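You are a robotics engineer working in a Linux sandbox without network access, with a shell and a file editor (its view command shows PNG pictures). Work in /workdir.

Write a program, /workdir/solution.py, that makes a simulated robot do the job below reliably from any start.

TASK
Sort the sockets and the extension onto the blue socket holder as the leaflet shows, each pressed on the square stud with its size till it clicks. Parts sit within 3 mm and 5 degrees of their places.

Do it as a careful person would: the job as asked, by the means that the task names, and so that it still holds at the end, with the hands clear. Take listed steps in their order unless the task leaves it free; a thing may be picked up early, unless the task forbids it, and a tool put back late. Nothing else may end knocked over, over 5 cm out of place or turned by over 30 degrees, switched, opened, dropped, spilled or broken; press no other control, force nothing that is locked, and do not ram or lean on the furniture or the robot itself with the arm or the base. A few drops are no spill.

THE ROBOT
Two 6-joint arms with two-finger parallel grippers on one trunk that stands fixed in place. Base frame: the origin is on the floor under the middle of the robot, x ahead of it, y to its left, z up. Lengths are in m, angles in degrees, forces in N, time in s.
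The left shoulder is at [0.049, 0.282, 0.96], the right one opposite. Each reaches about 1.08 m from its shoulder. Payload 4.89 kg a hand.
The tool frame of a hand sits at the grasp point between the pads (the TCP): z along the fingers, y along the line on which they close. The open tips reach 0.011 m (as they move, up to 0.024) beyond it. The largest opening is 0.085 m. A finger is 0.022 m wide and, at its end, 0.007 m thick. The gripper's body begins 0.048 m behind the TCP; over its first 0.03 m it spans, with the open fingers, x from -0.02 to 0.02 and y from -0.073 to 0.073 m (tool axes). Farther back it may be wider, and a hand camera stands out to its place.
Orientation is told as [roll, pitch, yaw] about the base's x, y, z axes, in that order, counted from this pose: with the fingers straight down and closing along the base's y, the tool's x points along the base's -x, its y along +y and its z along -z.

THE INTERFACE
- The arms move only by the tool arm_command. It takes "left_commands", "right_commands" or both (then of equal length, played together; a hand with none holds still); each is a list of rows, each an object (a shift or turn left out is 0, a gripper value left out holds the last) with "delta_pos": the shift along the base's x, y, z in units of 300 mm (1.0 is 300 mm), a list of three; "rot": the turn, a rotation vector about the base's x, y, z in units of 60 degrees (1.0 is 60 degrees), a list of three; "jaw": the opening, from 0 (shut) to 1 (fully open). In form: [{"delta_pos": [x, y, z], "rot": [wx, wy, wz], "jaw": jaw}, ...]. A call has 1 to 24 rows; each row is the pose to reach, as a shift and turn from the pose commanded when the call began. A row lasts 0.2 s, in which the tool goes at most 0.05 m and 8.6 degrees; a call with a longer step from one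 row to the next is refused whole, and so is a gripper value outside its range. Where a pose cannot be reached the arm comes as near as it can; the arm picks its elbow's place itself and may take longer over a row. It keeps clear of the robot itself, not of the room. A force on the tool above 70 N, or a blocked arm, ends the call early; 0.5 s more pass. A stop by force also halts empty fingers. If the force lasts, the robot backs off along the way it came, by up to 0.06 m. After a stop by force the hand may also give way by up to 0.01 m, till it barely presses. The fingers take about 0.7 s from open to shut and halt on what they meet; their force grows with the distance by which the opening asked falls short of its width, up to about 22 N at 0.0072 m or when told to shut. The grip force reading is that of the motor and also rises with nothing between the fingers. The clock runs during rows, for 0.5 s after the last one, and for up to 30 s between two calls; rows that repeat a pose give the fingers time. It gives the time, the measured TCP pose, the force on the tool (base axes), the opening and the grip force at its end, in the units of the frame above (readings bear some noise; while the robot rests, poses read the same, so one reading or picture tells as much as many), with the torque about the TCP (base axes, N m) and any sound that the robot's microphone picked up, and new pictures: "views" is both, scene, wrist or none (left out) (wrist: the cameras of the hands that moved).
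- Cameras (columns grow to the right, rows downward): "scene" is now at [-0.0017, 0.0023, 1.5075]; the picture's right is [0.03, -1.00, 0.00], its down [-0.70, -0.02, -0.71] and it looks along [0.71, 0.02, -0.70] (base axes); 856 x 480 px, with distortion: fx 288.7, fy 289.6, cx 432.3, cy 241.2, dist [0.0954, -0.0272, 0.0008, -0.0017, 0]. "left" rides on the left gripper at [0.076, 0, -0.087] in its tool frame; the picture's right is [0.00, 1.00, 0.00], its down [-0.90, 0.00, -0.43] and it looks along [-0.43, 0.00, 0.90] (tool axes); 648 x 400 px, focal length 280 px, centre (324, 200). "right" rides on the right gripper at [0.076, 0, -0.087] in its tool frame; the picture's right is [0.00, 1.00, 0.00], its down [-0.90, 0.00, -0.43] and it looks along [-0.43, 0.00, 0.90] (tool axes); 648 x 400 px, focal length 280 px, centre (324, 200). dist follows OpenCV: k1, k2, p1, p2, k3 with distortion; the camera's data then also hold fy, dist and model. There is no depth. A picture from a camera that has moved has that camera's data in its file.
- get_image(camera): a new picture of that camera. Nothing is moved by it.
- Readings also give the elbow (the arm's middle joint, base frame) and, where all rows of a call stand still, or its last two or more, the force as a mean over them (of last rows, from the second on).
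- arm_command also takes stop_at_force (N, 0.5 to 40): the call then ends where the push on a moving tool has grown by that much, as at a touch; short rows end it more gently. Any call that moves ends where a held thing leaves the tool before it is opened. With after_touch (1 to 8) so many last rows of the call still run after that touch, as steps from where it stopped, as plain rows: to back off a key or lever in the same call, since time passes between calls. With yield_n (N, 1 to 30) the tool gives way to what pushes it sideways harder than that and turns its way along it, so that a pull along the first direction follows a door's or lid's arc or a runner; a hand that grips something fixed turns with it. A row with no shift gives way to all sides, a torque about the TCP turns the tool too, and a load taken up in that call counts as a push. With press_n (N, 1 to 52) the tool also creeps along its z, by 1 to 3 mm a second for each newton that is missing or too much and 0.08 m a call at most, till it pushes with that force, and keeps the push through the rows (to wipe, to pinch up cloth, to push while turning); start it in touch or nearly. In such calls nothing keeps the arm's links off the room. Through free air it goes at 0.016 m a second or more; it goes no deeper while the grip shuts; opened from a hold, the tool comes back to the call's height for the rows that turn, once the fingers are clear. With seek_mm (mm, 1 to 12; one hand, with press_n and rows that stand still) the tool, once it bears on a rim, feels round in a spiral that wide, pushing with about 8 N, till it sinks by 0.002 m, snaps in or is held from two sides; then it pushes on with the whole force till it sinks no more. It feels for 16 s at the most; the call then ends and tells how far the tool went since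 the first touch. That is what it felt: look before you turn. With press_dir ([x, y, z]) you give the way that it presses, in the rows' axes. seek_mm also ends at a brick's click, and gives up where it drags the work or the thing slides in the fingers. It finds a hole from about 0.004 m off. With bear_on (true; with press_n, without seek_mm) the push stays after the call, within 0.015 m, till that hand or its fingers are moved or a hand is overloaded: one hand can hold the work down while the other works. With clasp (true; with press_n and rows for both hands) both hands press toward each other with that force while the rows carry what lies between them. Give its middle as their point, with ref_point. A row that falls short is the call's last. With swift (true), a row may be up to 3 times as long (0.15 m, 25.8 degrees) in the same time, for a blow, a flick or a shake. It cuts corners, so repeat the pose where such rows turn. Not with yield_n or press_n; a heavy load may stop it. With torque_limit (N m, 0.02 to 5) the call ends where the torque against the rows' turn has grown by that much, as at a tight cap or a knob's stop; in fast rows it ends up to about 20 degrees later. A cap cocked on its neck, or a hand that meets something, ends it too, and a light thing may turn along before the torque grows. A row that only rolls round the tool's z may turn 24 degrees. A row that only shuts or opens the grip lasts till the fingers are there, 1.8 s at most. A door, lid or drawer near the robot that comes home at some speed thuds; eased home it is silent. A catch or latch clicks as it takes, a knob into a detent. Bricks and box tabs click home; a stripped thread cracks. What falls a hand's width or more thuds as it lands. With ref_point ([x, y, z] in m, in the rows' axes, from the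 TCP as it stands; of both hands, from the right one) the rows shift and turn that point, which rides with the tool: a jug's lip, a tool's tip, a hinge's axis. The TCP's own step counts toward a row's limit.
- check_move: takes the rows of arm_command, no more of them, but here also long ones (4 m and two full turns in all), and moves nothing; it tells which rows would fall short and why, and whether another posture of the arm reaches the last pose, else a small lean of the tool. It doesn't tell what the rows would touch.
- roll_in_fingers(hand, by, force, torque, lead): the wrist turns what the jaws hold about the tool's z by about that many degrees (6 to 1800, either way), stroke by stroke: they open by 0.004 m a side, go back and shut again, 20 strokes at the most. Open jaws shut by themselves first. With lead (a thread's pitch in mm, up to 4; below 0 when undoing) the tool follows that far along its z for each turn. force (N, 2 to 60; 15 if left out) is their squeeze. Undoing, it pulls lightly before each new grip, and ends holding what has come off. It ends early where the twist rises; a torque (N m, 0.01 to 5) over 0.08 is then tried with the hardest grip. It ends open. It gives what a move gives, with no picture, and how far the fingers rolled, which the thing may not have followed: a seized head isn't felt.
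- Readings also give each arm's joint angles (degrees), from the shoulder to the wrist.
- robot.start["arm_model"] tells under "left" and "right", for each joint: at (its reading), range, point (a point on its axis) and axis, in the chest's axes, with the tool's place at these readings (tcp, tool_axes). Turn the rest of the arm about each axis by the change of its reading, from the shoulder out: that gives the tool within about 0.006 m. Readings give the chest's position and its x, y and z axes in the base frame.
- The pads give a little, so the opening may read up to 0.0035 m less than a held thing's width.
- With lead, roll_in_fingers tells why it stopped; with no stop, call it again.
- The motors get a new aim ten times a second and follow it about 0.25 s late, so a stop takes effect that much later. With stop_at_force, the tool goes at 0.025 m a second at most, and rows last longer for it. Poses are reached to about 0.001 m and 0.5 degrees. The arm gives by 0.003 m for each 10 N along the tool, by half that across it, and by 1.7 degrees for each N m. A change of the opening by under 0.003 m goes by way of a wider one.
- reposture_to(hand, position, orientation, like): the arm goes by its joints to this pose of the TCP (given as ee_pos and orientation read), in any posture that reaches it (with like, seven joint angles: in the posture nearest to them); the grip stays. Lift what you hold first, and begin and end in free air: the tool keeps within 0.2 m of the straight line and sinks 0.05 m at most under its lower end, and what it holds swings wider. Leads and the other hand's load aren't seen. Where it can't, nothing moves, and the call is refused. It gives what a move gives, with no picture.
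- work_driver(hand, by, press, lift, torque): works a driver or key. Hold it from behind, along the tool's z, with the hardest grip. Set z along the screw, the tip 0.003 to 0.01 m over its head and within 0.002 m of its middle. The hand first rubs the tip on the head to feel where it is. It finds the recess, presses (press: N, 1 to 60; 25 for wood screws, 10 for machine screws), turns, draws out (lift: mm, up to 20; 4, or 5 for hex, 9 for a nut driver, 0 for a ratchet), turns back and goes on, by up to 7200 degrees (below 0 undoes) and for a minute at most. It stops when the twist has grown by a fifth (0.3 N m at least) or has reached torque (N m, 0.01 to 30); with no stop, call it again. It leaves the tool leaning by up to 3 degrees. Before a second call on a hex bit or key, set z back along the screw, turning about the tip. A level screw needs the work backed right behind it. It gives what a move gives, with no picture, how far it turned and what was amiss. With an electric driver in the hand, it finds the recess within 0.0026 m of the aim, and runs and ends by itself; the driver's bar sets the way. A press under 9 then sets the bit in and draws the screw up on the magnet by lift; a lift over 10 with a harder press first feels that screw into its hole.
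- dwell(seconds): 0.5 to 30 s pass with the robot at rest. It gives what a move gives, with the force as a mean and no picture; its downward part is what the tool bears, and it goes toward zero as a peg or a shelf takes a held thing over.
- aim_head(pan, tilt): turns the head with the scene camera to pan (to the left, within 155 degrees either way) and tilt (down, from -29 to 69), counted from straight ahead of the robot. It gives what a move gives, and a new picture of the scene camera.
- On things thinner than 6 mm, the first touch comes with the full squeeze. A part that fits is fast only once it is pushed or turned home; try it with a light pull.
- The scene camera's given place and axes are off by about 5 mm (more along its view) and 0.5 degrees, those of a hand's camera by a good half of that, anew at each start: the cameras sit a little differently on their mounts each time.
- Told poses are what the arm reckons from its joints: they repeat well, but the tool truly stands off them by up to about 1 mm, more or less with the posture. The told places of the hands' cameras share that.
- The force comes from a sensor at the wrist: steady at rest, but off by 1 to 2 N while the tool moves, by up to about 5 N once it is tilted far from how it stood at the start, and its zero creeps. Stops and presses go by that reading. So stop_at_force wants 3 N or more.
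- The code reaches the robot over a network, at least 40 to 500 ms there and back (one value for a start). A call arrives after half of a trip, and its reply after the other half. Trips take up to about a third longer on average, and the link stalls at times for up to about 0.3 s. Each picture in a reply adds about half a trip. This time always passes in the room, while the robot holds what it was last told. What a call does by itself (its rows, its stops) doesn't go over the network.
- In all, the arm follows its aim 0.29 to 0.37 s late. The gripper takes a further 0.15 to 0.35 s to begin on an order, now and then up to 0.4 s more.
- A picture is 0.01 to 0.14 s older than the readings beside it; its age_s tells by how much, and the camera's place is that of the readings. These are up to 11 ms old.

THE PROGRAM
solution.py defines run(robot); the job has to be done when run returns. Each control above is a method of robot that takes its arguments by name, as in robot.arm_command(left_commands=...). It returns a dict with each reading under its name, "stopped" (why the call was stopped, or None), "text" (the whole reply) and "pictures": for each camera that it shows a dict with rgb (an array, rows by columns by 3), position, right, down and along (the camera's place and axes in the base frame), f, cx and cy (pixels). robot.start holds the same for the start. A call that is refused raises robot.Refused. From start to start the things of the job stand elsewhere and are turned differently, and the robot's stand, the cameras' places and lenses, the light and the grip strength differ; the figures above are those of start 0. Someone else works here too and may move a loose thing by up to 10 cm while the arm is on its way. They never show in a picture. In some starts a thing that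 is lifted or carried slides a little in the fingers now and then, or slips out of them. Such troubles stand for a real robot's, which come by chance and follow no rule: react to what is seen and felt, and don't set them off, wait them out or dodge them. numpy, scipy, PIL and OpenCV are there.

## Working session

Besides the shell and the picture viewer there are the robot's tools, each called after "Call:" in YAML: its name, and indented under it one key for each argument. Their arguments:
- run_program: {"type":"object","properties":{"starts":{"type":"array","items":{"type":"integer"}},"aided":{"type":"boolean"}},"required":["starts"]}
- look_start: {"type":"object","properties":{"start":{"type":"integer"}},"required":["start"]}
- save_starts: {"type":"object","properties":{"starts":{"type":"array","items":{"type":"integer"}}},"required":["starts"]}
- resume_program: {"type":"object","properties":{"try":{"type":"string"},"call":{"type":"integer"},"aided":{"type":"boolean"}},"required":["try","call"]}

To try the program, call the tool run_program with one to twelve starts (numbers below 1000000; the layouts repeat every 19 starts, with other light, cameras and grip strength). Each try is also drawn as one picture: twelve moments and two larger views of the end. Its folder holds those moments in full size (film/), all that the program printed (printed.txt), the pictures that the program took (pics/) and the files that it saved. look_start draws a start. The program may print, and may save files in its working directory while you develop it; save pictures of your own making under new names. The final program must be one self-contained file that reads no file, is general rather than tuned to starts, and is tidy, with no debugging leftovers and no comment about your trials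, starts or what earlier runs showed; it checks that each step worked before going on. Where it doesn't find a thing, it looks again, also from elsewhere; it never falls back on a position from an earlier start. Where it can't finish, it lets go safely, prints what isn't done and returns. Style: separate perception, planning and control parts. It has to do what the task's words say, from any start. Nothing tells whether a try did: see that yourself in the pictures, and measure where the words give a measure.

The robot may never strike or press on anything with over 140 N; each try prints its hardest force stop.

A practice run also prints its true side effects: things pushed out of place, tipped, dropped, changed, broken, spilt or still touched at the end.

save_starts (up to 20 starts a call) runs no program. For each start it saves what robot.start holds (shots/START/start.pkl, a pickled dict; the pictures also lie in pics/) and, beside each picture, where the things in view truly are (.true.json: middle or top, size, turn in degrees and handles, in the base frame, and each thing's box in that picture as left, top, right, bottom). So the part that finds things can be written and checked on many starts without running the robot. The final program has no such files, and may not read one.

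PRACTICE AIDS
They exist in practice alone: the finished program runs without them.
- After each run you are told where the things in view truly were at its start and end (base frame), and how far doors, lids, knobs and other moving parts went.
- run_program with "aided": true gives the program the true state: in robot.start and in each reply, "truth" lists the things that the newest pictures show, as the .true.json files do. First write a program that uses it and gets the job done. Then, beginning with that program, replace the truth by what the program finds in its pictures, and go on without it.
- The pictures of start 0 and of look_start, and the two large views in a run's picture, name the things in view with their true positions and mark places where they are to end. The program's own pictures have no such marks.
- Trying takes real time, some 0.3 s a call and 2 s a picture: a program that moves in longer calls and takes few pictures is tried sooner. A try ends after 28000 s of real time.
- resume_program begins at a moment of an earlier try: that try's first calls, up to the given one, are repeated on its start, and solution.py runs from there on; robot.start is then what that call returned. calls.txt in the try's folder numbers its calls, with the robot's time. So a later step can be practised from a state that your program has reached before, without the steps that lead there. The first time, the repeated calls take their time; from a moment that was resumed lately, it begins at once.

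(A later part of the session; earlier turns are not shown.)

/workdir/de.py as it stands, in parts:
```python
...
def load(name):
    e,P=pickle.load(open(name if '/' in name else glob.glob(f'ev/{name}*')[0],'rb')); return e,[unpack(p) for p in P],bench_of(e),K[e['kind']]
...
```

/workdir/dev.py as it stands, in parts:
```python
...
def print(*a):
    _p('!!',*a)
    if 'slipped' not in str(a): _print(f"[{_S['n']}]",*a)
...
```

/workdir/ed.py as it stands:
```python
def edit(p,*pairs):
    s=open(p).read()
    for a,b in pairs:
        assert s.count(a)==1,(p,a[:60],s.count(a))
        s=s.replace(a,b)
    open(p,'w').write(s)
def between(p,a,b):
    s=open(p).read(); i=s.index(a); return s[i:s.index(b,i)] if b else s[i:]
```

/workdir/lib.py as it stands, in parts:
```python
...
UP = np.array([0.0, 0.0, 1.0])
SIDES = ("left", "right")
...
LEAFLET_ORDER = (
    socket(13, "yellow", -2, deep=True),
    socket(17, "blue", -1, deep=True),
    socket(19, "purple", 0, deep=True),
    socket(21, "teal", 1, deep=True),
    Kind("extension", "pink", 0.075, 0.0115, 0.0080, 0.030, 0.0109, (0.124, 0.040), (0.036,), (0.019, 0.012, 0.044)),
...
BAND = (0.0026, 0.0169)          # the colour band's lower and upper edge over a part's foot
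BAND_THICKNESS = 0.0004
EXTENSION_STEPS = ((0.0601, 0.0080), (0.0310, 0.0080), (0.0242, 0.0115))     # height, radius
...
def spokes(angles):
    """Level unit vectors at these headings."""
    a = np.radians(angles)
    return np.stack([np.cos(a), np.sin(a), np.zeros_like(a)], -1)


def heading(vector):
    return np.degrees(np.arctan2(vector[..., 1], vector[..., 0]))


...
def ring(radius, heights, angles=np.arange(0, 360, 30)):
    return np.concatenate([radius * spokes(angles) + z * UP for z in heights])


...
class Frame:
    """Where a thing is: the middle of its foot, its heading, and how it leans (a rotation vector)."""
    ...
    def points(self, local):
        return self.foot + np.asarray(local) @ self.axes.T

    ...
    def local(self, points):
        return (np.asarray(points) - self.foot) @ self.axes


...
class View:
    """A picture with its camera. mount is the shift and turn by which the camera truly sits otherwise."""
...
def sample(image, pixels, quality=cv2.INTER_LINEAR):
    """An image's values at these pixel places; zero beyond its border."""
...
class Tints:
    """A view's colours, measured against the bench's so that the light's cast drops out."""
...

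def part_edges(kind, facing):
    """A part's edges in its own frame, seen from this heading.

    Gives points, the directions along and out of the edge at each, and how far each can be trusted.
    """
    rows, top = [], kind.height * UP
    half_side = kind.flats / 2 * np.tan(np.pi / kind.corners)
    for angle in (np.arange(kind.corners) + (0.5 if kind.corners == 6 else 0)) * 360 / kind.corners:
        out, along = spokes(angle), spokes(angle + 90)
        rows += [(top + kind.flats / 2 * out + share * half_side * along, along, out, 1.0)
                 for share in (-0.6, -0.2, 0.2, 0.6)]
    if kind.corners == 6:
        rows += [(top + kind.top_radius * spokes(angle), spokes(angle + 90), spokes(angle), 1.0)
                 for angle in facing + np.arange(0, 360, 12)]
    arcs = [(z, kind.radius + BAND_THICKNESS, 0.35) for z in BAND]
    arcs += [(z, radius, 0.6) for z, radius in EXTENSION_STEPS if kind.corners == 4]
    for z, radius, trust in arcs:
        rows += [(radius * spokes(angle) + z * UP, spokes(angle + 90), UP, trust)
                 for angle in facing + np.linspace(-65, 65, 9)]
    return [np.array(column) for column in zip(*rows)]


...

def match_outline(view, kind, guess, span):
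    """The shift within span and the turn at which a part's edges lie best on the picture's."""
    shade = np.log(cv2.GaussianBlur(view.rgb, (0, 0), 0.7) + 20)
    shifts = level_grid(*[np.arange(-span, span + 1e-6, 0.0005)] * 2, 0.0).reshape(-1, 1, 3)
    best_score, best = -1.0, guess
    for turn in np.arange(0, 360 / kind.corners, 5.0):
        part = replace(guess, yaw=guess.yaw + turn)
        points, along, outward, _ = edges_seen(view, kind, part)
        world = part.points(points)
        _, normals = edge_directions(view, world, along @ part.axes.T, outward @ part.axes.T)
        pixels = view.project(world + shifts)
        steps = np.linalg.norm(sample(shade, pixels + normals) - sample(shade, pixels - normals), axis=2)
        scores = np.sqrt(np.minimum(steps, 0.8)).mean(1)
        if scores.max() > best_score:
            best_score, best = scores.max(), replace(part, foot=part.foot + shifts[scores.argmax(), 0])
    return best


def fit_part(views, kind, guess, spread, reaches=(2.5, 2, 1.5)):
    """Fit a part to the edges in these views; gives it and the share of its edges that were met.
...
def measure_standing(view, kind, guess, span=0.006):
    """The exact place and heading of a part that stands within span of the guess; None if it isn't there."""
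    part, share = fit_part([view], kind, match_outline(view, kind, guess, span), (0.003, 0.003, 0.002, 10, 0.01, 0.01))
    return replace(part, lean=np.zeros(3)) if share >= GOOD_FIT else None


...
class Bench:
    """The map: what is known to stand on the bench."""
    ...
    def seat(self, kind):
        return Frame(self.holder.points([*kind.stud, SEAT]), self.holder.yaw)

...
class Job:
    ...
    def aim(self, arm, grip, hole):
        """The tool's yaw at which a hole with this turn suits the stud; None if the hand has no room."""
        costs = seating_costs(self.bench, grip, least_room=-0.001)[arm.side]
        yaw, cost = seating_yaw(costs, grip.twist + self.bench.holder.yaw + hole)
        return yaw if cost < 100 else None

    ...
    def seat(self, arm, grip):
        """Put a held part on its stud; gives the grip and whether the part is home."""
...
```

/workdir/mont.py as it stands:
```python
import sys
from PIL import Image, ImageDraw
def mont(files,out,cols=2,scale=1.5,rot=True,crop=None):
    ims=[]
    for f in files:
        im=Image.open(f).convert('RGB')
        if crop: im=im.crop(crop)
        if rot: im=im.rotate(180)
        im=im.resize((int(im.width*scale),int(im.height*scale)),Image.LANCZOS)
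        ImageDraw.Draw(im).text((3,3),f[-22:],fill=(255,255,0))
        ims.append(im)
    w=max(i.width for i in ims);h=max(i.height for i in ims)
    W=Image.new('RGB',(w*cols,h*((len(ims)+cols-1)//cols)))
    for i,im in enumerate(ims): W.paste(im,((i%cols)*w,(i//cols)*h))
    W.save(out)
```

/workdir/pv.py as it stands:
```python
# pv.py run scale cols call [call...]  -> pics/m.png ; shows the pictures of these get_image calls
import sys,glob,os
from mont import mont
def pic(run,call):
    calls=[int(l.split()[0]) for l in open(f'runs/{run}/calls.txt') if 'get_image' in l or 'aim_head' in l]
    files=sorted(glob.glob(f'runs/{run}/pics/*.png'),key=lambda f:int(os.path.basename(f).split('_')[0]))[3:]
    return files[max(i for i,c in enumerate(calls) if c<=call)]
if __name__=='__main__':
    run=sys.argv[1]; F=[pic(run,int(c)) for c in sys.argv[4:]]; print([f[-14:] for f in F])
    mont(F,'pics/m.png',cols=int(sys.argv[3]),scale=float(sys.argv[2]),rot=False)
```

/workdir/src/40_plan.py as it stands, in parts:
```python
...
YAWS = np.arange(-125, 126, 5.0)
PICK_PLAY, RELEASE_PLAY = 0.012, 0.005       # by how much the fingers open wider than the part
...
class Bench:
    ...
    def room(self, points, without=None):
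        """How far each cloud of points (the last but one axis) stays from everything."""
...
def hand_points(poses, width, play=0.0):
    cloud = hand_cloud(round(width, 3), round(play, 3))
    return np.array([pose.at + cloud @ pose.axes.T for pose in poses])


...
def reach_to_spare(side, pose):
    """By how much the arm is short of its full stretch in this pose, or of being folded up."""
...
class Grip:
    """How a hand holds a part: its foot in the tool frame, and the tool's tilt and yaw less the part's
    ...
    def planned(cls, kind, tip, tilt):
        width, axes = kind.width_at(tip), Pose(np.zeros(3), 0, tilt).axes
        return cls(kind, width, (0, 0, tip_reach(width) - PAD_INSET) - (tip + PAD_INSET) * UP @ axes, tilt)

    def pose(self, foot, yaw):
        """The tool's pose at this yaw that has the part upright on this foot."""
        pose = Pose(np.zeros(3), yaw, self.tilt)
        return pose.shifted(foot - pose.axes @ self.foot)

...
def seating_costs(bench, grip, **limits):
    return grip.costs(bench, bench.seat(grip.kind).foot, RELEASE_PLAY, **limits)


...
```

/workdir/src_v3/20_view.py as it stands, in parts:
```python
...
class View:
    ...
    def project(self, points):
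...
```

```bash
cd /workdir && grep -n "socket 10 plan" runs/021_start57/dev.txt; awk '/socket 10 plan/{f=1} f{print; n++} n>60{exit}' runs/021_start57/dev.txt | grep -v "    holder" | cut -c1-150 | sed 's/  */ /g'; python - <<'E'
import pickle
C=pickle.load(open('runs/021_start57/calls.pkl','rb'))
for i in range(476,484):
    n,k,o=C[i]; print(i+1,n,o.get('heard'),o.get('stopped'),o.get('left_ee_pos'),o.get('left_wrist_force'))
E
python pv.py 021_start57 1.0 2 463 467 469 483
```

```text
125:[172] socket 10 plan left tilt 30 yaw -20.0 foot [11.5  0.  34.2] cost 6.4 spot None at [ 739.9 -194.1  740.2]
[172] socket 10 plan left tilt 30 yaw -20.0 foot [11.5 0. 34.2] cost 6.4 spot None at [ 739.9 -194.1 740.2]
[177] standing (([ 0.8, -0.3, -0.9]), (1.9)) 0.83
[178] grasp w 0.0229
[179] grip [11.1 0.9 35.2] 29.7 -72.7 q 0.88 w 0.0229 
[179] route h 66 len 445
[182] grip [11.8 0.6 34.6] 29.8 -70.8 q 0.86 w 0.0229 
[182] route h 66 len 2
[185] grip [11.7 0.7 35.2] 29.6 -70.7 q 0.85 w 0.0229 
[188] TRY -76.6 depth 4.1 off [ 0.2 -0.5]
[189] PRESS snap True [ 0.2 -0.7 -0.9]
[192] standing (([0. , 0.5, 0.4]), (-1.3)) 0.85
[194] standing (([ 0.2, -0.6, -0.4]), (25.5)) 0.92
[194] socket 12 plan left tilt 0 yaw -5.0 foot [ 0. 0. 31.3] cost 3.8 spot None at [903.2 399.4 739.8]
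[198] standing (([-0.4, -0.1, -0.1]), (0.4)) 0.88
[199] grasp w 0.0229
[200] grip [ 0.7 0.2 30.8] 0.3 -31.9 q 0.88 w 0.0229 
[200] route h 63 len 268
[202] grip [ 1.7 0.1 30.4] 0.5 -32.0 q 0.88 w 0.0229 
[202] route h 63 len 1
[205] grip [ 1. 0.4 31.1] -0.2 -32.0 q 0.85 w 0.0229 
[208] TRY -98.0 depth 0.3 off [-0. -0.]
[208] route h 62 len 3
[211] grip [-0.5 -0.9 31.2] -0.2 -32.2 q 0.81 w 0.0229 
[211] route h 62 len 1
[214] grip [-0.7 0.3 31.5] -0.7 -31.9 q 0.82 w 0.0229 
[216] TRY 22.2 depth 1.0 off [ 0.5 -0. ]
[216] route h 62 len 1
[218] grip [-0.3 -0.7 31.4] -0.4 -31.5 q 0.88 w 0.0229 
[218] route h 62 len 1
[221] grip [-0.3 -0.7 31.3] -0.3 -32.0 q 0.86 w 0.0229 
[223] TRY 112.1 depth 0.9 off [-0. 0.1]
[223] route h 62 len 0
[225] grip [-1. -0.6 31.3] -0.5 -31.8 q 0.92 w 0.0229 
[225] route h 62 len 1
[228] grip [-1.1 -0.3 31.1] -0.5 -32.1 q 0.92 w 0.0229 
[230] TRY 82.0 depth 1.0 off [-0.2 0.6]
[230] route h 62 len 0
[232] grip [-0.7 -0.4 31.6] -0.4 -31.9 q 0.92 w 0.0229 
[232] route h 62 len 0
[235] grip [-0.8 -0.5 31.6] -0.4 -32.3 q 0.89 w 0.0229 
[238] STOP stopped in row 3 (left hand): it sank and bears again, or is held from two sides; the commanded pose is now the measured one
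[238] TRY 81.2 seek depth 1.0 off [-0.8 0.3]
477 arm_command None None [0.9396, 0.1286, 0.9244] [-0.5, 0.2, 0.3]
478 arm_command None None [0.9397, 0.1289, 0.84] [-0.1, 0.5, 0.6]
479 arm_command None stopped in row 15 (left hand): the force on the tool changed by as much as was asked; the commanded pose now lies on the row's line, as far along as the tool got [0.9399, 0.1286, 0.8194] [-0.1, 0.9, 1.7]
480 arm_command None None [0.9398, 0.1282, 0.8189] [-2.6, 1.0, 10.2]
481 arm_command None None [0.9388, 0.1278, 0.8181] [-11.4, 1.5, 31.4]
482 arm_command None None [0.9401, 0.1287, 0.9191] [-0.2, 0.5, 0.1]
483 get_image None None None None
484 get_image None None None None
['/514_right.png', '/518_right.png', '/520_right.png', 's/535_left.png']
```

View /workdir/pics/m.png

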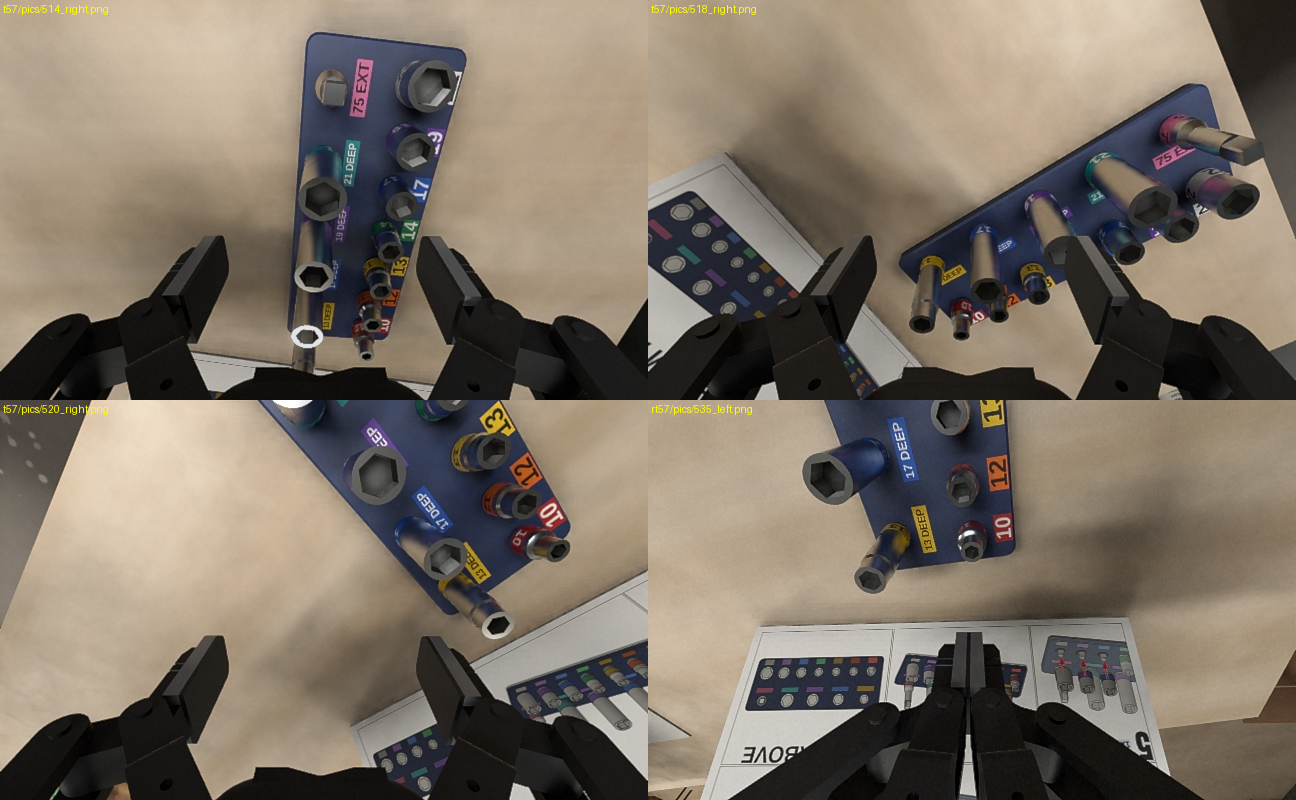

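```bash
cd /workdir && cat > pl.py <<'E'
# loading a run's pictures as Views
import json,re,pickle,numpy as np
from PIL import Image
from pv import pic
import lib
def nums(s): return [float(x) for x in re.findall(r'-?\d+\.?\d*',s)]
_M={}
def mounts(run):
    if run not in _M:
        L=[l for l in open(f'runs/{run}/dev.txt') if ' holder [' in l and l.count('[')==4]
        C=pickle.load(open(f'runs/{run}/calls.pkl','rb')); m={}
        for l in L:
            n=nums(l); side=C[int(n[0])-1][1]['camera']; m[side]=np.r_[np.array(n[6:9])/1e3,np.radians(n[9:12])]
        _M[run]=m,C
    return _M[run]
def view(run,call):
    f=pic(run,call); j=json.load(open(f[:-4]+'.json')); j['rgb']=np.array(Image.open(f).convert('RGB'))
    side='left' if 'left' in f else 'right'; m,C=mounts(run)
    w=[o[side+'_gripper_width'] for n,k,o in C[:call] if side+'_gripper_width' in o][-1]
    return lib.View(j,m[side],w)
E
cat runs/021_start57/pics/520_right.json; grep " holder \[" runs/021_start57/dev.txt | head -3; cat > t40.py <<'E'
from pl import *; from lib import *
np.set_printoptions(precision=1,suppress=True)
b=Bench(holder=Frame(np.array([.8099,.1163,.740]),174.0))
for c in (463,467,469,483):
    v=view('021_start57',c)
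    for k in LEAFLET_ORDER[5:9]+LEAFLET_ORDER[:2]:
        s=b.seat(k); p=measure_standing(v,k,s)
        print(c,k.name,p and (p.foot-s.foot)*1e3)
E
python t40.py; awk '{n=substr($1,2)+0} n>=236 && n<=275' runs/021_start57/dev.txt | grep -v "    holder\|route" | cut -c1-150 | sed 's/  */ /g'
```

```text
{"position": [0.7785, 0.0634, 0.9859], "right": [0.7654, 0.6435, 0.0048], "down": [0.5786, -0.6915, 0.4326], "along": [0.2817, -0.3284, -0.9016], "f": 279.8, "cx": 324.0, "cy": 200.0, "age_s": 0.028}[11]    holder [810.3 117.2 739.6] 174.04 0.87 [ 1.3 -0.7  4.2] [-0.3  0.1  0.1]
[32]    holder [809.9 116.3 740.2] 173.89 0.86 [ 0.9  4.6 -3.2] [-0.1  0.2  0.2]
[73]    holder [810.5 116.6 739.2] 174.04 0.91
463 socket 10 [ 2.8  0.9 -1. ]
463 socket 12 [-0.5 -0.3 -0.4]
463 socket 13 [-0.2 -0.3 -0.5]
463 socket 14 [-0.8 -0.5  0.3]
463 deep socket 13 None
463 deep socket 17 [-1.5 -0.2  0.5]
467 socket 10 [ 2.8  2.2 -1.3]
467 socket 12 [ 0.4  0.5 -1.3]
467 socket 13 [ 0.5  1.  -1.8]
467 socket 14 None
467 deep socket 13 [ 0.5  0.2 -1. ]
467 deep socket 17 [ 0.2  0.2 -0.8]
469 socket 10 [ 3.4  1.8 -2.3]
469 socket 12 [-0.3 -0.2  0. ]
469 socket 13 [-0.2 -0.2  0.2]
469 socket 14 None
469 deep socket 13 [-0.4 -0.1 -0.1]
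469 deep socket 17 [-0.4 -0.1  0.1]
483 socket 10 [0.8 0.7 0.1]
483 socket 12 [ 1.   0.5 -0.4]
483 socket 13 [ 1.2  0.4 -0.1]
483 socket 14 None
483 deep socket 13 [ 1.2  0.6 -0.9]
483 deep socket 17 [ 1.2  0.6 -0.7]
[238] STOP stopped in row 3 (left hand): it sank and bears again, or is held from two sides; the commanded pose is now the measured one
[238] TRY 81.2 seek depth 1.0 off [-0.8 0.3]
[240] grip [-0.4 -0.8 31.3] -0.5 -32.1 q 0.93 w 0.0229 
[243] grip [-0.5 -0.9 31.5] -0.4 -32.0 q 0.83 w 0.0229 
[247] STOP stopped in row 3 (left hand): it sank and bears again, or is held from two sides; the commanded pose is now the measured one
[247] TRY 111.9 seek depth 1.0 off [ 0.5 -0.2]
[248] STOP stopped in row 14 (left hand): the held thing left the tool; the commanded pose is now the measured one
[248] !! socket 12: it slipped out of the fingers
[255] IDENTIFY socket 12 at [899.4 132.7 832.6] -> 0.53 (([913.1, 121.1, 764.3]), 'tip', 89, 'hd', -52)
[262] IDENTIFY socket 12 at [924.7 106.1 764.5] -> 0.52 (([913.4, 121.4, 763.7]), 'tip', 89, 'hd', -53)
[262] RESCUE ('left', (36.8), 'w', 0.023, (0.028), 'take', ([928.4, 105. , 783.6]), 97, -18, 'leave', ([767.2, 230. , 770.5]), (0.0), -17, np.False_
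[266] grasp w 0.0232
[269] touch_down True 1.2
```

```bash
cd /workdir && sed -n 120,160p src/40_plan.py; cat > t41.py <<'E'
from pl import *; from lib import *
np.set_printoptions(precision=1,suppress=True,linewidth=220)
D,P=pickle.load(open('runs/021_start57/dump.pkl','rb'))
d=[d for d in D if d['call']==255][0]; K={k.name:k for k in LEAFLET_ORDER}
b=Bench(Frame(*d['holder']),[Frame(*l) for l in d['leaflets']],d['clutter'],{K[n]:Frame(*f) for n,f in d['loose'].items()},[K[n] for n in d['seated']],known_wood=d['wood'])
k=K['socket 12']; print(d['leaflets'],d['seated'])
print(YAWS)
for g in (Grip.planned(k,.007,0),Grip(k,.023,np.array([1,.4,31.1])/1e3,-.2,-32)):
    for lr in (0.001,-.001):
        print(np.minimum(seating_costs(b,g,least_room=lr)['left'],99))
    poses=[g.pose(b.seat(k).foot,y) for y in YAWS]
    print('room',b.room(hand_points(poses,g.width,RELEASE_PLAY),k)*1e3)
    print('spare',np.array([reach_to_spare('left',p) for p in poses])*1e3)
E
python t41.py
```

```text
def reach_to_spare(side, pose):
    """By how much the arm is short of its full stretch in this pose, or of being folded up."""
    along = pose.axes[:, 2]
    wrist = pose.at - HAND_LENGTH * along - shoulder(side)
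    offset = np.degrees(np.arcsin(min(WRIST_OFFSET / np.hypot(*wrist[:2]), 1)))
    azimuth = heading(wrist) + (offset if side == "left" else -offset)
    if abs(pose.yaw - azimuth) > 150:
        return -1.0
    joint = wrist - WRIST_LINK * unit(np.cross(along, spokes(azimuth + 90)))
    span = np.hypot(joint @ spokes(azimuth), joint[2])
    return min(ARM_SPAN - span, 4 * (span - ARM_FOLDED), 4 * (np.hypot(*wrist[:2]) - ARM_FOLDED))


def pose_costs(bench, kind, poses, width, play, least_room=0.001):
    """For each hand, how unwelcome each of these poses is for holding a part; infinite if impossible."""
    ends = [(pose, pose.at_height(bench.height + TRAVEL_HEIGHT)) for pose in poses]
    spare = {side: np.array([min(reach_to_spare(side, end) for end in pair) for pair in ends]) for side in SIDES}
    costs, within = np.full(len(poses), np.inf), np.maximum(*spare.values()) > 0.010
    if within.any():
        points = hand_points([pose for pose, reached in zip(poses, within) if reached], width, play)
        room = bench.room(points, kind)
        costs[within] = np.where(room > least_room, (np.maximum(0.006 - room, 0) / 0.0016) ** 2, np.inf)
        costs[within] += 20 * bench.in_clutter(points)
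    costs += [(pose.yaw / 110) ** 2 + 6 * bench.failures(pose) for pose in poses]
    return {side: costs + np.where(spare[side] > 0.010, 3 * np.exp(-spare[side] / 0.04), np.inf) for side in SIDES}


def within_reach(bench, side, pose):
    """This pose, drawn toward an easy one till the arm reaches it and the open hand has room."""
    easy = Pose(shoulder(side) * (1, 0.8, 0) + (0.45, 0, pose.at[2]), np.clip(pose.yaw, -90, 90), pose.tilt)
    for share in np.linspace(0, 1, 50):
        nearer = pose.toward(easy, share)
        if reach_to_spare(side, nearer) > 0.02 and bench.room(hand_points([nearer], FULL_OPENING))[0] > 0.012:
            break
    return nearer


def poses_along(path, count):
    return [a.toward(b, share) for a, b in zip(path, path[1:]) for share in np.linspace(0, 1, count)]


[(array([1. , 0. , 0.7]), np.float64(-12.5), array([0., 0., 0.])), (array([ 1. , -0.6,  0.7]), np.float64(1.0), array([0., 0., 0.]))] ['deep socket 13', 'deep socket 17', 'deep socket 19', 'deep socket 21', 'extension', 'socket 10']
[-125. -120. -115. -110. -105. -100.  -95.  -90.  -85.  -80.  -75.  -70.  -65.  -60.  -55.  -50.  -45.  -40.  -35.  -30.  -25.  -20.  -15.  -10.   -5.    0.    5.   10.   15.   20.   25.   30.   35.   40.   45.   50.
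   55.   60.   65.   70.   75.   80.   85.   90.   95.  100.  105.  110.  115.  120.  125.]
[ 4.   5.1  5.7  5.3  4.   3.6  3.3  3.5  4.2  5.   4.9  3.8  2.7  2.6  2.6  4.7 10.2 10.6  7.3  6.   6.   7.4 10.7  9.6  4.   2.3  2.3  2.3  2.3  2.4  2.4  2.4  2.4  2.5  2.5  2.5  2.9  4.2  5.   4.7  3.6  3.3  3.2
  3.5  4.3  5.3  5.4  4.4  3.5  3.5  3.6]
[ 4.   5.1  5.7  5.3  4.   3.6  3.3  3.5  4.2  5.   4.9  3.8  2.7  2.6  2.6  4.7 10.2 10.6  7.3  6.   6.   7.4 10.7  9.6  4.   2.3  2.3  2.3  2.3  2.4  2.4  2.4  2.4  2.5  2.5  2.5  2.9  4.2  5.   4.7  3.6  3.3  3.2
  3.5  4.3  5.3  5.4  4.4  3.5  3.5  3.6]
room [5.  4.  3.6 3.8 4.6 4.9 5.2 4.8 4.2 3.6 3.7 4.3 5.5 7.2 7.  3.6 1.6 1.4 2.5 3.  2.9 2.4 1.4 1.7 3.9 7.4 7.2 6.8 7.9 8.2 8.2 8.  7.  7.  8.2 6.5 5.  4.  3.6 3.8 4.6 4.9 5.2 4.8 4.2 3.6 3.7 4.3 5.5 7.2 7. ]
spare [34.2 34.2 34.2 34.2 34.2 34.2 34.2 34.2 34.2 34.2 34.2 34.2 34.2 34.2 34.2 34.2 34.2 34.2 34.2 34.2 34.2 34.2 34.2 34.2 34.2 34.2 34.2 34.2 34.2 34.2 34.2 34.2 34.2 34.2 34.2 34.2 34.2 34.2 34.2 34.2 34.2 34.2 34.2
 34.2 34.2 34.2 34.2 34.2 34.2 34.2 34.2]
[ 3.6  3.9  4.4  4.4  3.7  3.3  3.1  3.3 99.  99.  99.  99.  99.  99.  99.  99.  99.  99.  99.  99.  99.  99.  99.  99.  99.  99.  99.  99.  99.  99.  99.  99.  99.  99.  99.  99.  99.  99.  99.  99.   3.9  3.7  3.6
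  3.8  4.9  5.5  5.   3.8  3.3  3.4  3.5]
[ 3.6  3.9  4.4  4.4  3.7  3.3  3.1  3.3 99.  99.  99.  99.  99.  99.  99.  99.  99.  99.  99.  99.  99.  99.  99.  99.  99.  99.  99.  99.  99.  99.  99.  99.  99.  99.  99.  99.  99.  99.  99.  99.   3.9  3.7  3.6
  3.8  4.9  5.5  5.   3.8  3.3  3.4  3.5]
room [6.1 5.  4.4 4.3 4.9 5.3 5.6 5.2 4.7 3.8 3.6 4.  4.9 6.4 5.7 2.4 0.7 1.  2.1 2.6 2.6 2.2 1.2 2.  4.7 8.  6.3 6.3 7.4 8.  8.  7.7 6.7 7.2 7.2 5.4 3.9 3.1 2.8 3.3 4.3 4.5 4.6 4.6 3.8 3.5 3.8 4.8 6.2 8.  8.1]
spare [35.1 35.  34.8 34.6 34.4 34.3 34.1 33.9 33.7 33.6 33.4 33.2 33.1 32.9 32.8 32.7 32.6 32.5 32.4 32.3 32.2 32.2 32.2 32.1 32.1 32.2 32.2 32.2 32.3 32.4 32.5 32.6 32.7 32.8 32.9 33.1 33.2 33.4 33.6 33.7 33.9 34.1 34.3
 34.4 34.6 34.8 35.  35.1 35.3 35.4 35.5]
```

```bash
cd /workdir && cp -r src src_v4 && python - <<'E'
from ed import *
edit('src/40_plan.py',
('''def pose_costs(bench, kind, poses, width, play, least_room=0.001):
    """For each hand, how unwelcome each of these poses is for holding a part; infinite if impossible."""
    ends =''','''def pose_costs(bench, kind, poses, width, play, least_room=0.001, least_spare=0.010):
    """For each hand, how unwelcome each of these poses is for holding a part; infinite if impossible."""
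    ends ='''),
('np.maximum(*spare.values()) > 0.010','np.maximum(*spare.values()) > least_spare'),
('''    return {side: costs + np.where(spare[side] > 0.010, 3 * np.exp(-spare[side] / 0.04), np.inf) for side in SIDES}''',
 '''    return {side: costs + np.where(spare[side] > least_spare, 3 * np.exp(-spare[side] / 0.04), np.inf)
            for side in SIDES}'''))
edit('src/60_job.py',('least_room=-0.001)','least_room=-0.001, least_spare=0.002)'))
s=open('src/30_parts.py').read()
a=s.index('def part_edges'); b=s.index('def match_outline')
s=s[:a]+'''def top_edges(kind, facing):
    """The edges on a part's top: of its hexagon or square, and of its rim."""
    rows, top = [], kind.height * UP
    half_side = kind.flats / 2 * np.tan(np.pi / kind.corners)
    for angle in (np.arange(kind.corners) + (0.5 if kind.corners == 6 else 0)) * 360 / kind.corners:
        out, along = spokes(angle), spokes(angle + 90)
        rows += [(top + kind.flats / 2 * out + share * half_side * along, along, out, 1.0)
                 for share in (-0.6, -0.2, 0.2, 0.6)]
    if kind.corners == 6:
        rows += [(top + kind.top_radius * spokes(angle), spokes(angle + 90), spokes(angle), 1.0)
                 for angle in facing + np.arange(0, 360, 12)]
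    return rows


def flank_edges(kind, facing, distance):
    """A part's outline to the left and right, where a camera this far from its axis sees it."""
    rows, start = [], kind.shoulder + 0.002
    band = [(z, kind.radius + BAND_THICKNESS, 1.0) for z in np.linspace(BAND[0] + 0.001, BAND[1] - 0.001, 5)]
    neck = [(z, kind.top_radius, 0.6) for z in np.linspace(start, min(start + 0.026, kind.height - 0.002), 5)]
    for (z, radius, trust), sign in product(band + neck, (1, -1)):
        out = spokes(facing + sign * np.degrees(np.arccos(radius / distance)))
        rows.append((radius * out + z * UP, UP, out, trust))
    return rows


def shows_top(view, kind, part):
    eye = part.local(view.position) - kind.height * UP
    return eye[2] > 0.22 * np.hypot(eye[0], eye[1])


def edges_seen(view, kind, part):
    """The edges that a part shows in this view, in its own frame.

    Gives points, the directions along and out of the edge at each, and how far each can be trusted.
    """
    eye = part.local(view.position)
    facing, from_above = heading(eye), shows_top(view, kind, part)
    rows = top_edges(kind, facing) if from_above else flank_edges(kind, facing, np.hypot(eye[0], eye[1]))
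    arcs = [(z, kind.radius + BAND_THICKNESS, 0.35 if from_above else 1.0) for z in BAND]
    if kind.corners == 4:
        arcs += [(z, radius, 0.6) for z, radius in EXTENSION_STEPS]
    elif not from_above:
        arcs.append((kind.height, kind.top_radius, 1.0))
    for z, radius, trust in arcs:
        rows += [(radius * spokes(angle) + z * UP, spokes(angle + 90), UP, trust)
                 for angle in facing + np.linspace(-65, 65, 9)]
    return [np.array(column) for column in zip(*rows)]


'''+s[b:]
s=s.replace("for turn in np.arange(0, 360 / kind.corners, 5.0):","for turn in np.arange(0, 360 / kind.corners, 5.0) if shows_top(view, kind, guess) else (0.0,):")
open('src/30_parts.py','w').write(s)
E
cp lib.py lib_v4.py; ./build.sh; cat > t42.py <<'E'
# side-on fits: old against new at the pictures taken between the fingers with tilt >= 30
import glob,sys,re,lib_v4 as old
from pl import *; from lib import *
np.set_printoptions(precision=1,suppress=True,linewidth=220)
K={k.name:k for k in LEAFLET_ORDER}; KO={k.name:k for k in old.LEAFLET_ORDER}
Q={}
for M in (lib,old):
    def w(f,M=M):
        def g(*a,**k): r=f(*a,**k); Q[M]=r[1]; return r
        return g
    M.fit_part=w(M.fit_part)
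for f in sorted(glob.glob('runs/01[6-9]*/dev.txt')+glob.glob('runs/02*/dev.txt')):
    run=f.split('/')[1]; L=open(f).read().split('\n')
    for i,l in enumerate(L):
        m=re.match(r'\[\d+\] (.*) plan (left|right) tilt (30|38) .* at \[(.*)\]',l)
        if not m or ' standing' not in L[i+1]: continue
        call=int(nums(L[i+1])[0]); foot=np.array(nums(m[4]))/1e3; k=K[m[1]]
        try: v=view(run,call)
        except Exception as e: continue
        g=Frame(foot)
        if shows_top(v,k,g): continue
        r=[]
        for M,kk in ((old,KO),(lib,K)):
            p=M.measure_standing(v,kk[m[1]],g,.004); r+=[round(Q[M],2),p and (p.foot-foot)*1e3]
        print(run,call,m[1],m[3],*r)
E
python t42.py
```

```text
016_start41 197 deep socket 21 30 0.78 [0.3 0.2 0. ] 0.7 [-0.2 -0.3  0.1]
016_start41 243 deep socket 21 30 0.74 [ 0.2  0.4 -0. ] 0.66 [-0.2 -0.2  0.1]
016_start42 2159 deep socket 17 38 0.62 [ 4.2  4.  -0.2] 0.66 [ 3.4 -0.4 -0.9]
016_start42 2593 socket 19 38 0.47 None 0.43 None
016_start42 2632 socket 19 38 0.46 None 0.47 None
017_start44 90 deep socket 17 30 0.75 [ 0.2 -0.4  0.2] 0.74 [-0.5  0.1  0.2]
017_start47 2263 socket 22 38 0.78 [0.3 0.3 0.1] 0.72 [ 1.2  0.3 -0.2]
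018_start55 265 deep socket 19 30 0.92 [ 0.5  0.1 -0.4] 0.89 [-2.5  0.5  0. ]
019_start60 253 deep socket 21 30 0.76 [-2.3 -2.4  0.2] 0.77 [-0.5 -0.4 -0.1]
019_start63 79 deep socket 17 30 0.81 [0.  0.6 0.2] 0.77 [ 1.  -0.3 -0. ]
020_start60 157 deep socket 21 30 0.65 [0.2 0.4 0.1] 0.81 [-0.4 -0.3  0.1]
020_start60 205 deep socket 21 30 0.74 [0.1 0.4 0.2] 0.79 [-0.3 -0.   0.3]
021_start60 142 deep socket 21 38 0.49 None 0.79 [-0.1 -0.   0.2]
021_start60 156 deep socket 21 38 0.33 None 0.87 [-0.5 -0.3  0.6]
021_start60 170 deep socket 21 38 0.46 None 0.72 [-0.4 -0.1  0.5]
021_start60 184 deep socket 21 38 0.42 None 0.85 [-0.5 -0.1  0.4]
021_start60 219 deep socket 21 38 0.31 None 0.77 [-0.1  0.2  0.2]
021_start60 233 deep socket 21 38 0.47 None 0.77 [-0.5 -0.5  0.3]
021_start60 607 deep socket 21 38 0.38 None 0.81 [-0.6 -0.6  0.2]
021_start60 621 deep socket 21 38 0.36 None 0.77 [-0.1  0.2 -0. ]
021_start60 635 deep socket 21 38 0.46 None 0.7 [-1.5  0.2  0.3]
021_start60 663 deep socket 21 38 0.36 None 0.7 [-0.4 -0.1  0.3]
021_start60 729 deep socket 21 38 0.49 None 0.7 [-1.6 -0.1  0.6]
```

```bash
cd /workdir && python - <<'E'
from ed import *
edit('src/30_parts.py',
('''    elif not from_above:
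        arcs.append((kind.height, kind.top_radius, 1.0))
''','''    elif not from_above:
        far_rim = [(kind.height, -kind.top_radius, 1.0)] if eye[2] > kind.height + 0.003 else []
        arcs += [(kind.height, kind.top_radius, 1.0), *far_rim]
'''))
E
./build.sh; python t42.py; python pv.py 016_start42 1.0 2 2159 2593 2632
```

```text
016_start41 197 deep socket 21 30 0.78 [0.3 0.2 0. ] 0.71 [-0.2 -0.3  0.1]
016_start41 243 deep socket 21 30 0.74 [ 0.2  0.4 -0. ] 0.66 [-0.2 -0.1  0.1]
016_start42 2159 deep socket 17 38 0.62 [ 4.2  4.  -0.2] 0.66 [ 3.4 -0.4 -0.9]
016_start42 2593 socket 19 38 0.47 None 0.45 None
016_start42 2632 socket 19 38 0.46 None 0.42 None
017_start44 90 deep socket 17 30 0.75 [ 0.2 -0.4  0.2] 0.7 [-0.5  0.1  0.2]
017_start47 2263 socket 22 38 0.78 [0.3 0.3 0.1] 0.79 [ 0.7  0.3 -0. ]
018_start55 265 deep socket 19 30 0.92 [ 0.5  0.1 -0.4] 0.91 [-2.5  0.5  0. ]
019_start60 253 deep socket 21 30 0.76 [-2.3 -2.4  0.2] 0.75 [-0.5 -0.4 -0.1]
019_start63 79 deep socket 17 30 0.81 [0.  0.6 0.2] 0.71 [ 1.  -0.2 -0. ]
020_start60 157 deep socket 21 30 0.65 [0.2 0.4 0.1] 0.79 [-0.4 -0.3  0.1]
020_start60 205 deep socket 21 30 0.74 [0.1 0.4 0.2] 0.79 [-0.4 -0.1  0.3]
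021_start60 142 deep socket 21 38 0.49 None 0.79 [-0.1 -0.   0.2]
021_start60 156 deep socket 21 38 0.33 None 0.87 [-0.5 -0.3  0.6]
021_start60 170 deep socket 21 38 0.46 None 0.72 [-0.4 -0.1  0.5]
021_start60 184 deep socket 21 38 0.42 None 0.85 [-0.5 -0.1  0.4]
021_start60 219 deep socket 21 38 0.31 None 0.77 [-0.1  0.2  0.2]
021_start60 233 deep socket 21 38 0.47 None 0.77 [-0.5 -0.5  0.3]
021_start60 607 deep socket 21 38 0.38 None 0.81 [-0.6 -0.6  0.2]
021_start60 621 deep socket 21 38 0.36 None 0.77 [-0.1  0.2 -0. ]
021_start60 635 deep socket 21 38 0.46 None 0.7 [-1.5  0.2  0.3]
021_start60 663 deep socket 21 38 0.36 None 0.7 [-0.4 -0.1  0.3]
021_start60 729 deep socket 21 38 0.49 None 0.7 [-1.6 -0.1  0.6]
['/2239_left.png', '2677_right.png', '2716_right.png']
```

View /workdir/pics/m.png

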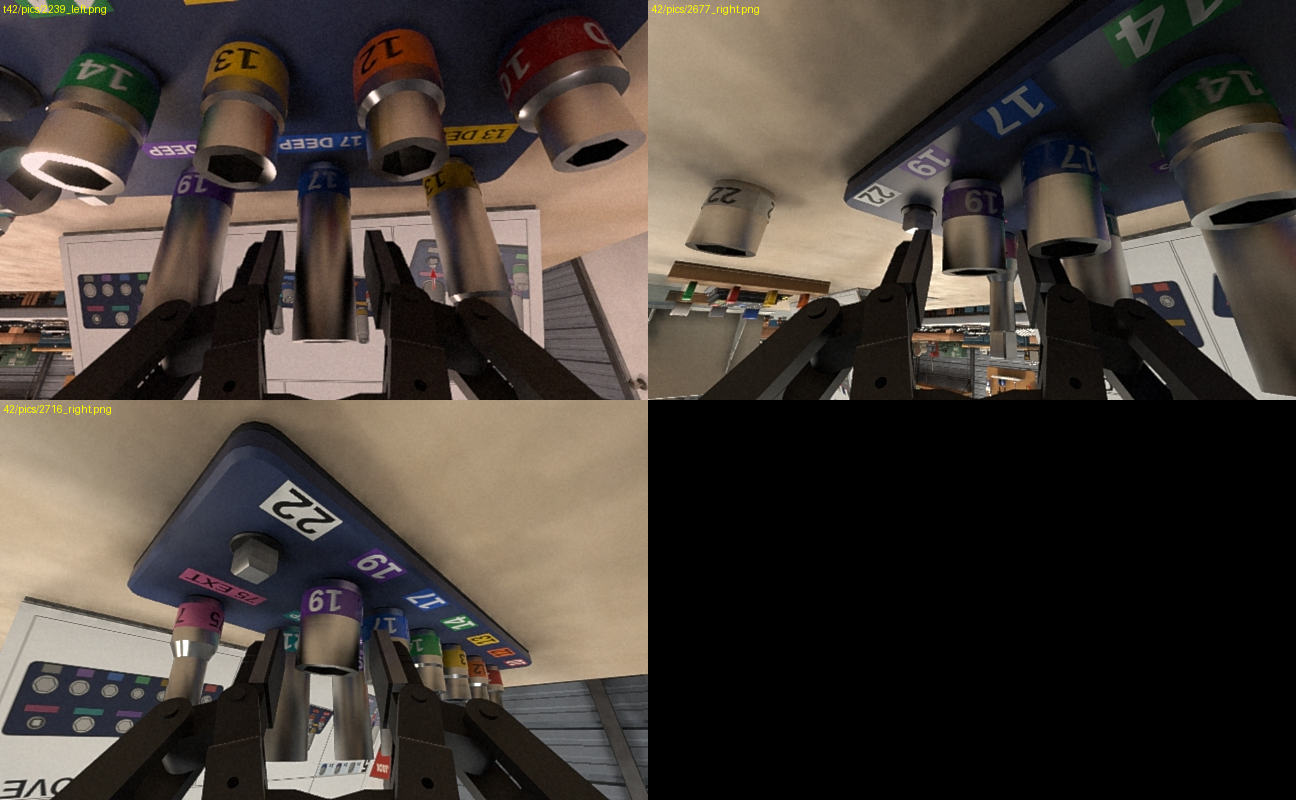

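```bash
cd /workdir && sed -n 130,150p src/20_view.py; cat > t43.py <<'E'
from pl import *; from lib import *
import lib_v4 as old
np.set_printoptions(precision=1,suppress=True,linewidth=220)
K={k.name:k for k in LEAFLET_ORDER}
v=view('018_start55',265); k=K['deep socket 19']; g=Frame(np.array([1014.9,188.7,740.])/1e3)
m=match_outline(v,k,g,.004); print((m.foot-g.foot)*1e3, g.local(v.position)*1e3)
S=5; out=[]
for start in (g,m):
    p,q=fit_part([v],k,start,(0.003, 0.003, 0.002, 10, 0.01, 0.01)); print((p.foot-g.foot)*1e3,q)
    im=cv2.resize(v.rgb.astype(np.uint8),None,fx=S,fy=S,interpolation=cv2.INTER_CUBIC)
    for x,y in v.project(p.points(edges_seen(v,k,p)[0])): cv2.circle(im,(int(x*S),int(y*S)),2,(0,255,0),-1)
    out.append(im[150*S:370*S,270*S:380*S])
Image.fromarray(np.hstack(out)).save('pics/o.png')
E
python t43.py
```

```text
    light = np.mean([sample(view.light, lines + side * tangents[:, None], cv2.INTER_CUBIC) for side in (-1, 0, 1)], 0)
    slope = np.linalg.norm(gaussian_filter1d(light, 2, axis=1, order=1, mode="nearest"), axis=2)
    peaks = np.zeros(slope.shape, bool)
    peaks[:, 1:-1] = (slope[:, 1:-1] >= slope[:, :-2]) & (slope[:, 1:-1] > slope[:, 2:])
    strength = 460 * peaks * slope / (np.abs(light).max(2) + 0.002) ** 0.55
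    distinct = strength > 0.35 * strength.max(1, keepdims=True)
    best = np.where(first, len(steps) - 1 - distinct[:, ::-1].argmax(1), strength.argmax(1))
    best, rows = np.clip(best, 1, len(steps) - 2), np.arange(len(points))
    before, top, after = (slope[rows, best + d] for d in (-1, 0, 1))
    offset = steps[best] + np.clip(0.125 * (before - after) / np.minimum(before - 2 * top + after, -1e-12), -0.2, 0.2)
    return pixels + offset[:, None] * normals, normals, strength[rows, best]


# ---- the holder and the leaflets ------------------------------------------------------

def label_of(kind):
    """The middle and the size of a stud's label, in the holder's frame."""
    u, v = kind.stud
    return ((u, 0.016), (0.042, 0.012)) if v > 0 else ((u, -0.052), (0.024, 0.015))


[-1.5  0.5  0. ] [-114.1    9.9   94.1]
[ 0.5  0.1 -0.4] 0.8392857142857143
[-2.5  0.5  0. ] 0.9107142857142857
```

View /workdir/pics/o.png

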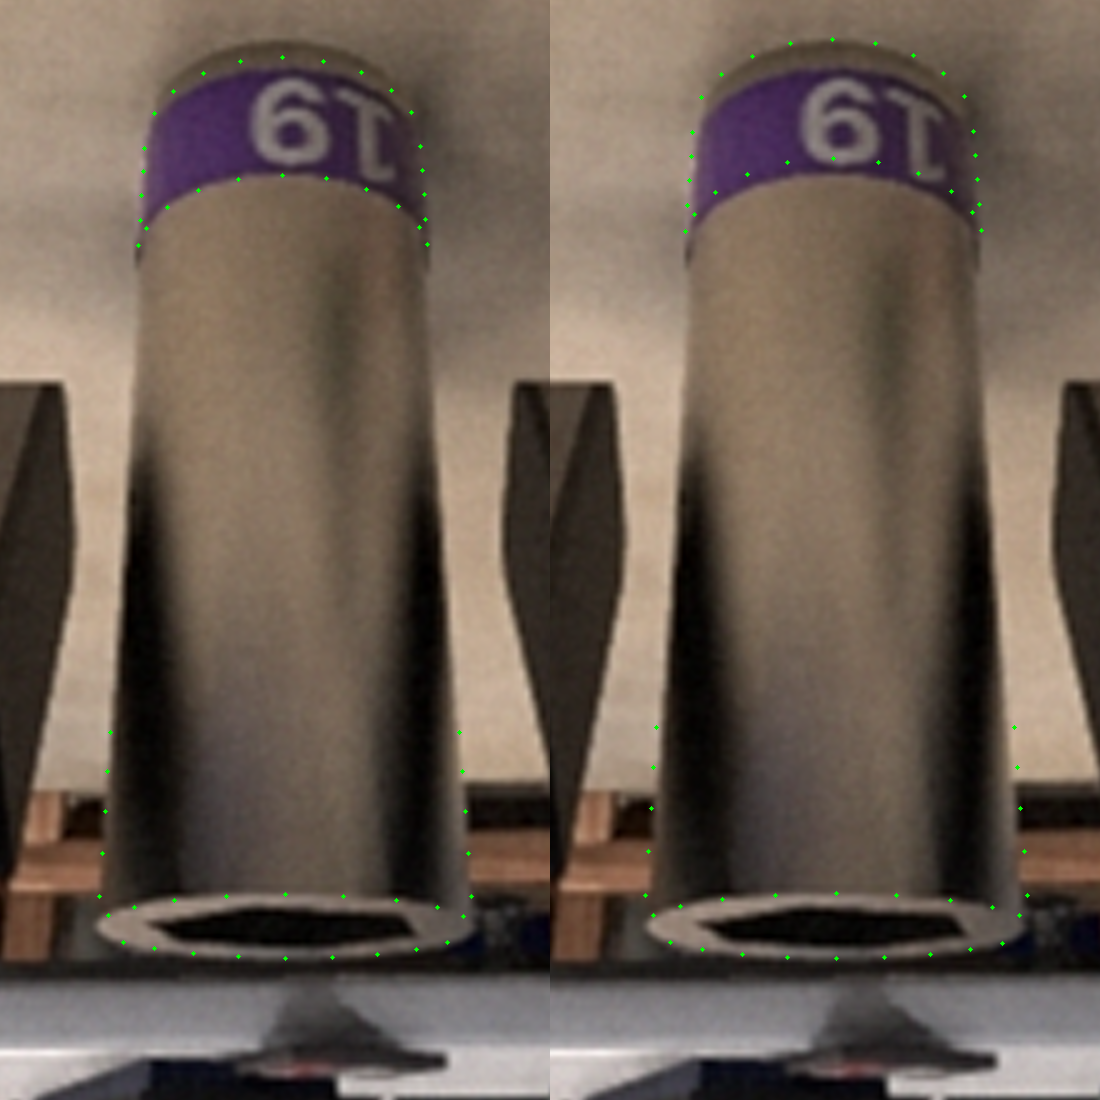

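```bash
cd /workdir && cat > t44.py <<'E'
import glob,sys,re,lib_v4 as old
from pl import *; from lib import *
np.set_printoptions(precision=1,suppress=True,linewidth=220)
K={k.name:k for k in LEAFLET_ORDER}; KO={k.name:k for k in old.LEAFLET_ORDER}
R={}
for f in sorted(glob.glob('runs/019*/dev.txt')+glob.glob('runs/02*/dev.txt')):
    run=f.split('/')[1]; L=open(f).read().split('\n')
    for i,l in enumerate(L):
        m=re.match(r'\[\d+\] (.*) plan (left|right) tilt (0|10|20|30) .* at \[(.*)\]',l)
        if not m or ' standing' not in L[i+1] or len(R.get(m[1],[]))>=10: continue
        call=int(nums(L[i+1])[0]); foot=np.array(nums(m[4]))/1e3; k=K[m[1]]
        if k.colour=='white' or foot[2]>.745: continue
        v=view(run,call); p=old.measure_standing(v,KO[m[1]],Frame(foot),.004)
        if not p: continue
        t=Tints(v,.74); fa=heading(p.local(v.position))+np.linspace(-55,55,23); z=np.arange(-.003,.024,.0001)
        pr=np.array([np.percentile(np.linalg.norm(sample(t.chroma,v.project(p.points(ring(k.radius+.0003,(h,),fa)))),axis=1),70) for h in z])
        d=np.gradient(gaussian_filter1d(pr,3))
        R.setdefault(m[1],[]).append((z[:100][d[:100].argmax()]*1e3,z[170:][d[170:].argmin()]*1e3))
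for k,v in R.items(): print(k,np.median(v,0),np.std(v,0))
E
python t44.py
```

```text
deep socket 13 [ 4.4 16.4] [0.9 0.5]
deep socket 17 [ 4. 16.] [0.4 0.3]
deep socket 19 [ 4.1 16. ] [0.5 0.4]
deep socket 21 [ 4.2 15.7] [0.8 0.8]
extension [ 4.2 16.6] [0.2 0.2]
socket 10 [ 4.4 16.4] [0.2 0.3]
socket 12 [ 4.  16.5] [0.3 0.1]
socket 13 [ 4.3 16.4] [0.4 0.2]
socket 14 [ 4.1 16.2] [0.2 0.3]
socket 17 [ 3.9 16.3] [0.3 0.3]
socket 19 [ 4.  16.4] [0.3 0.1]
```

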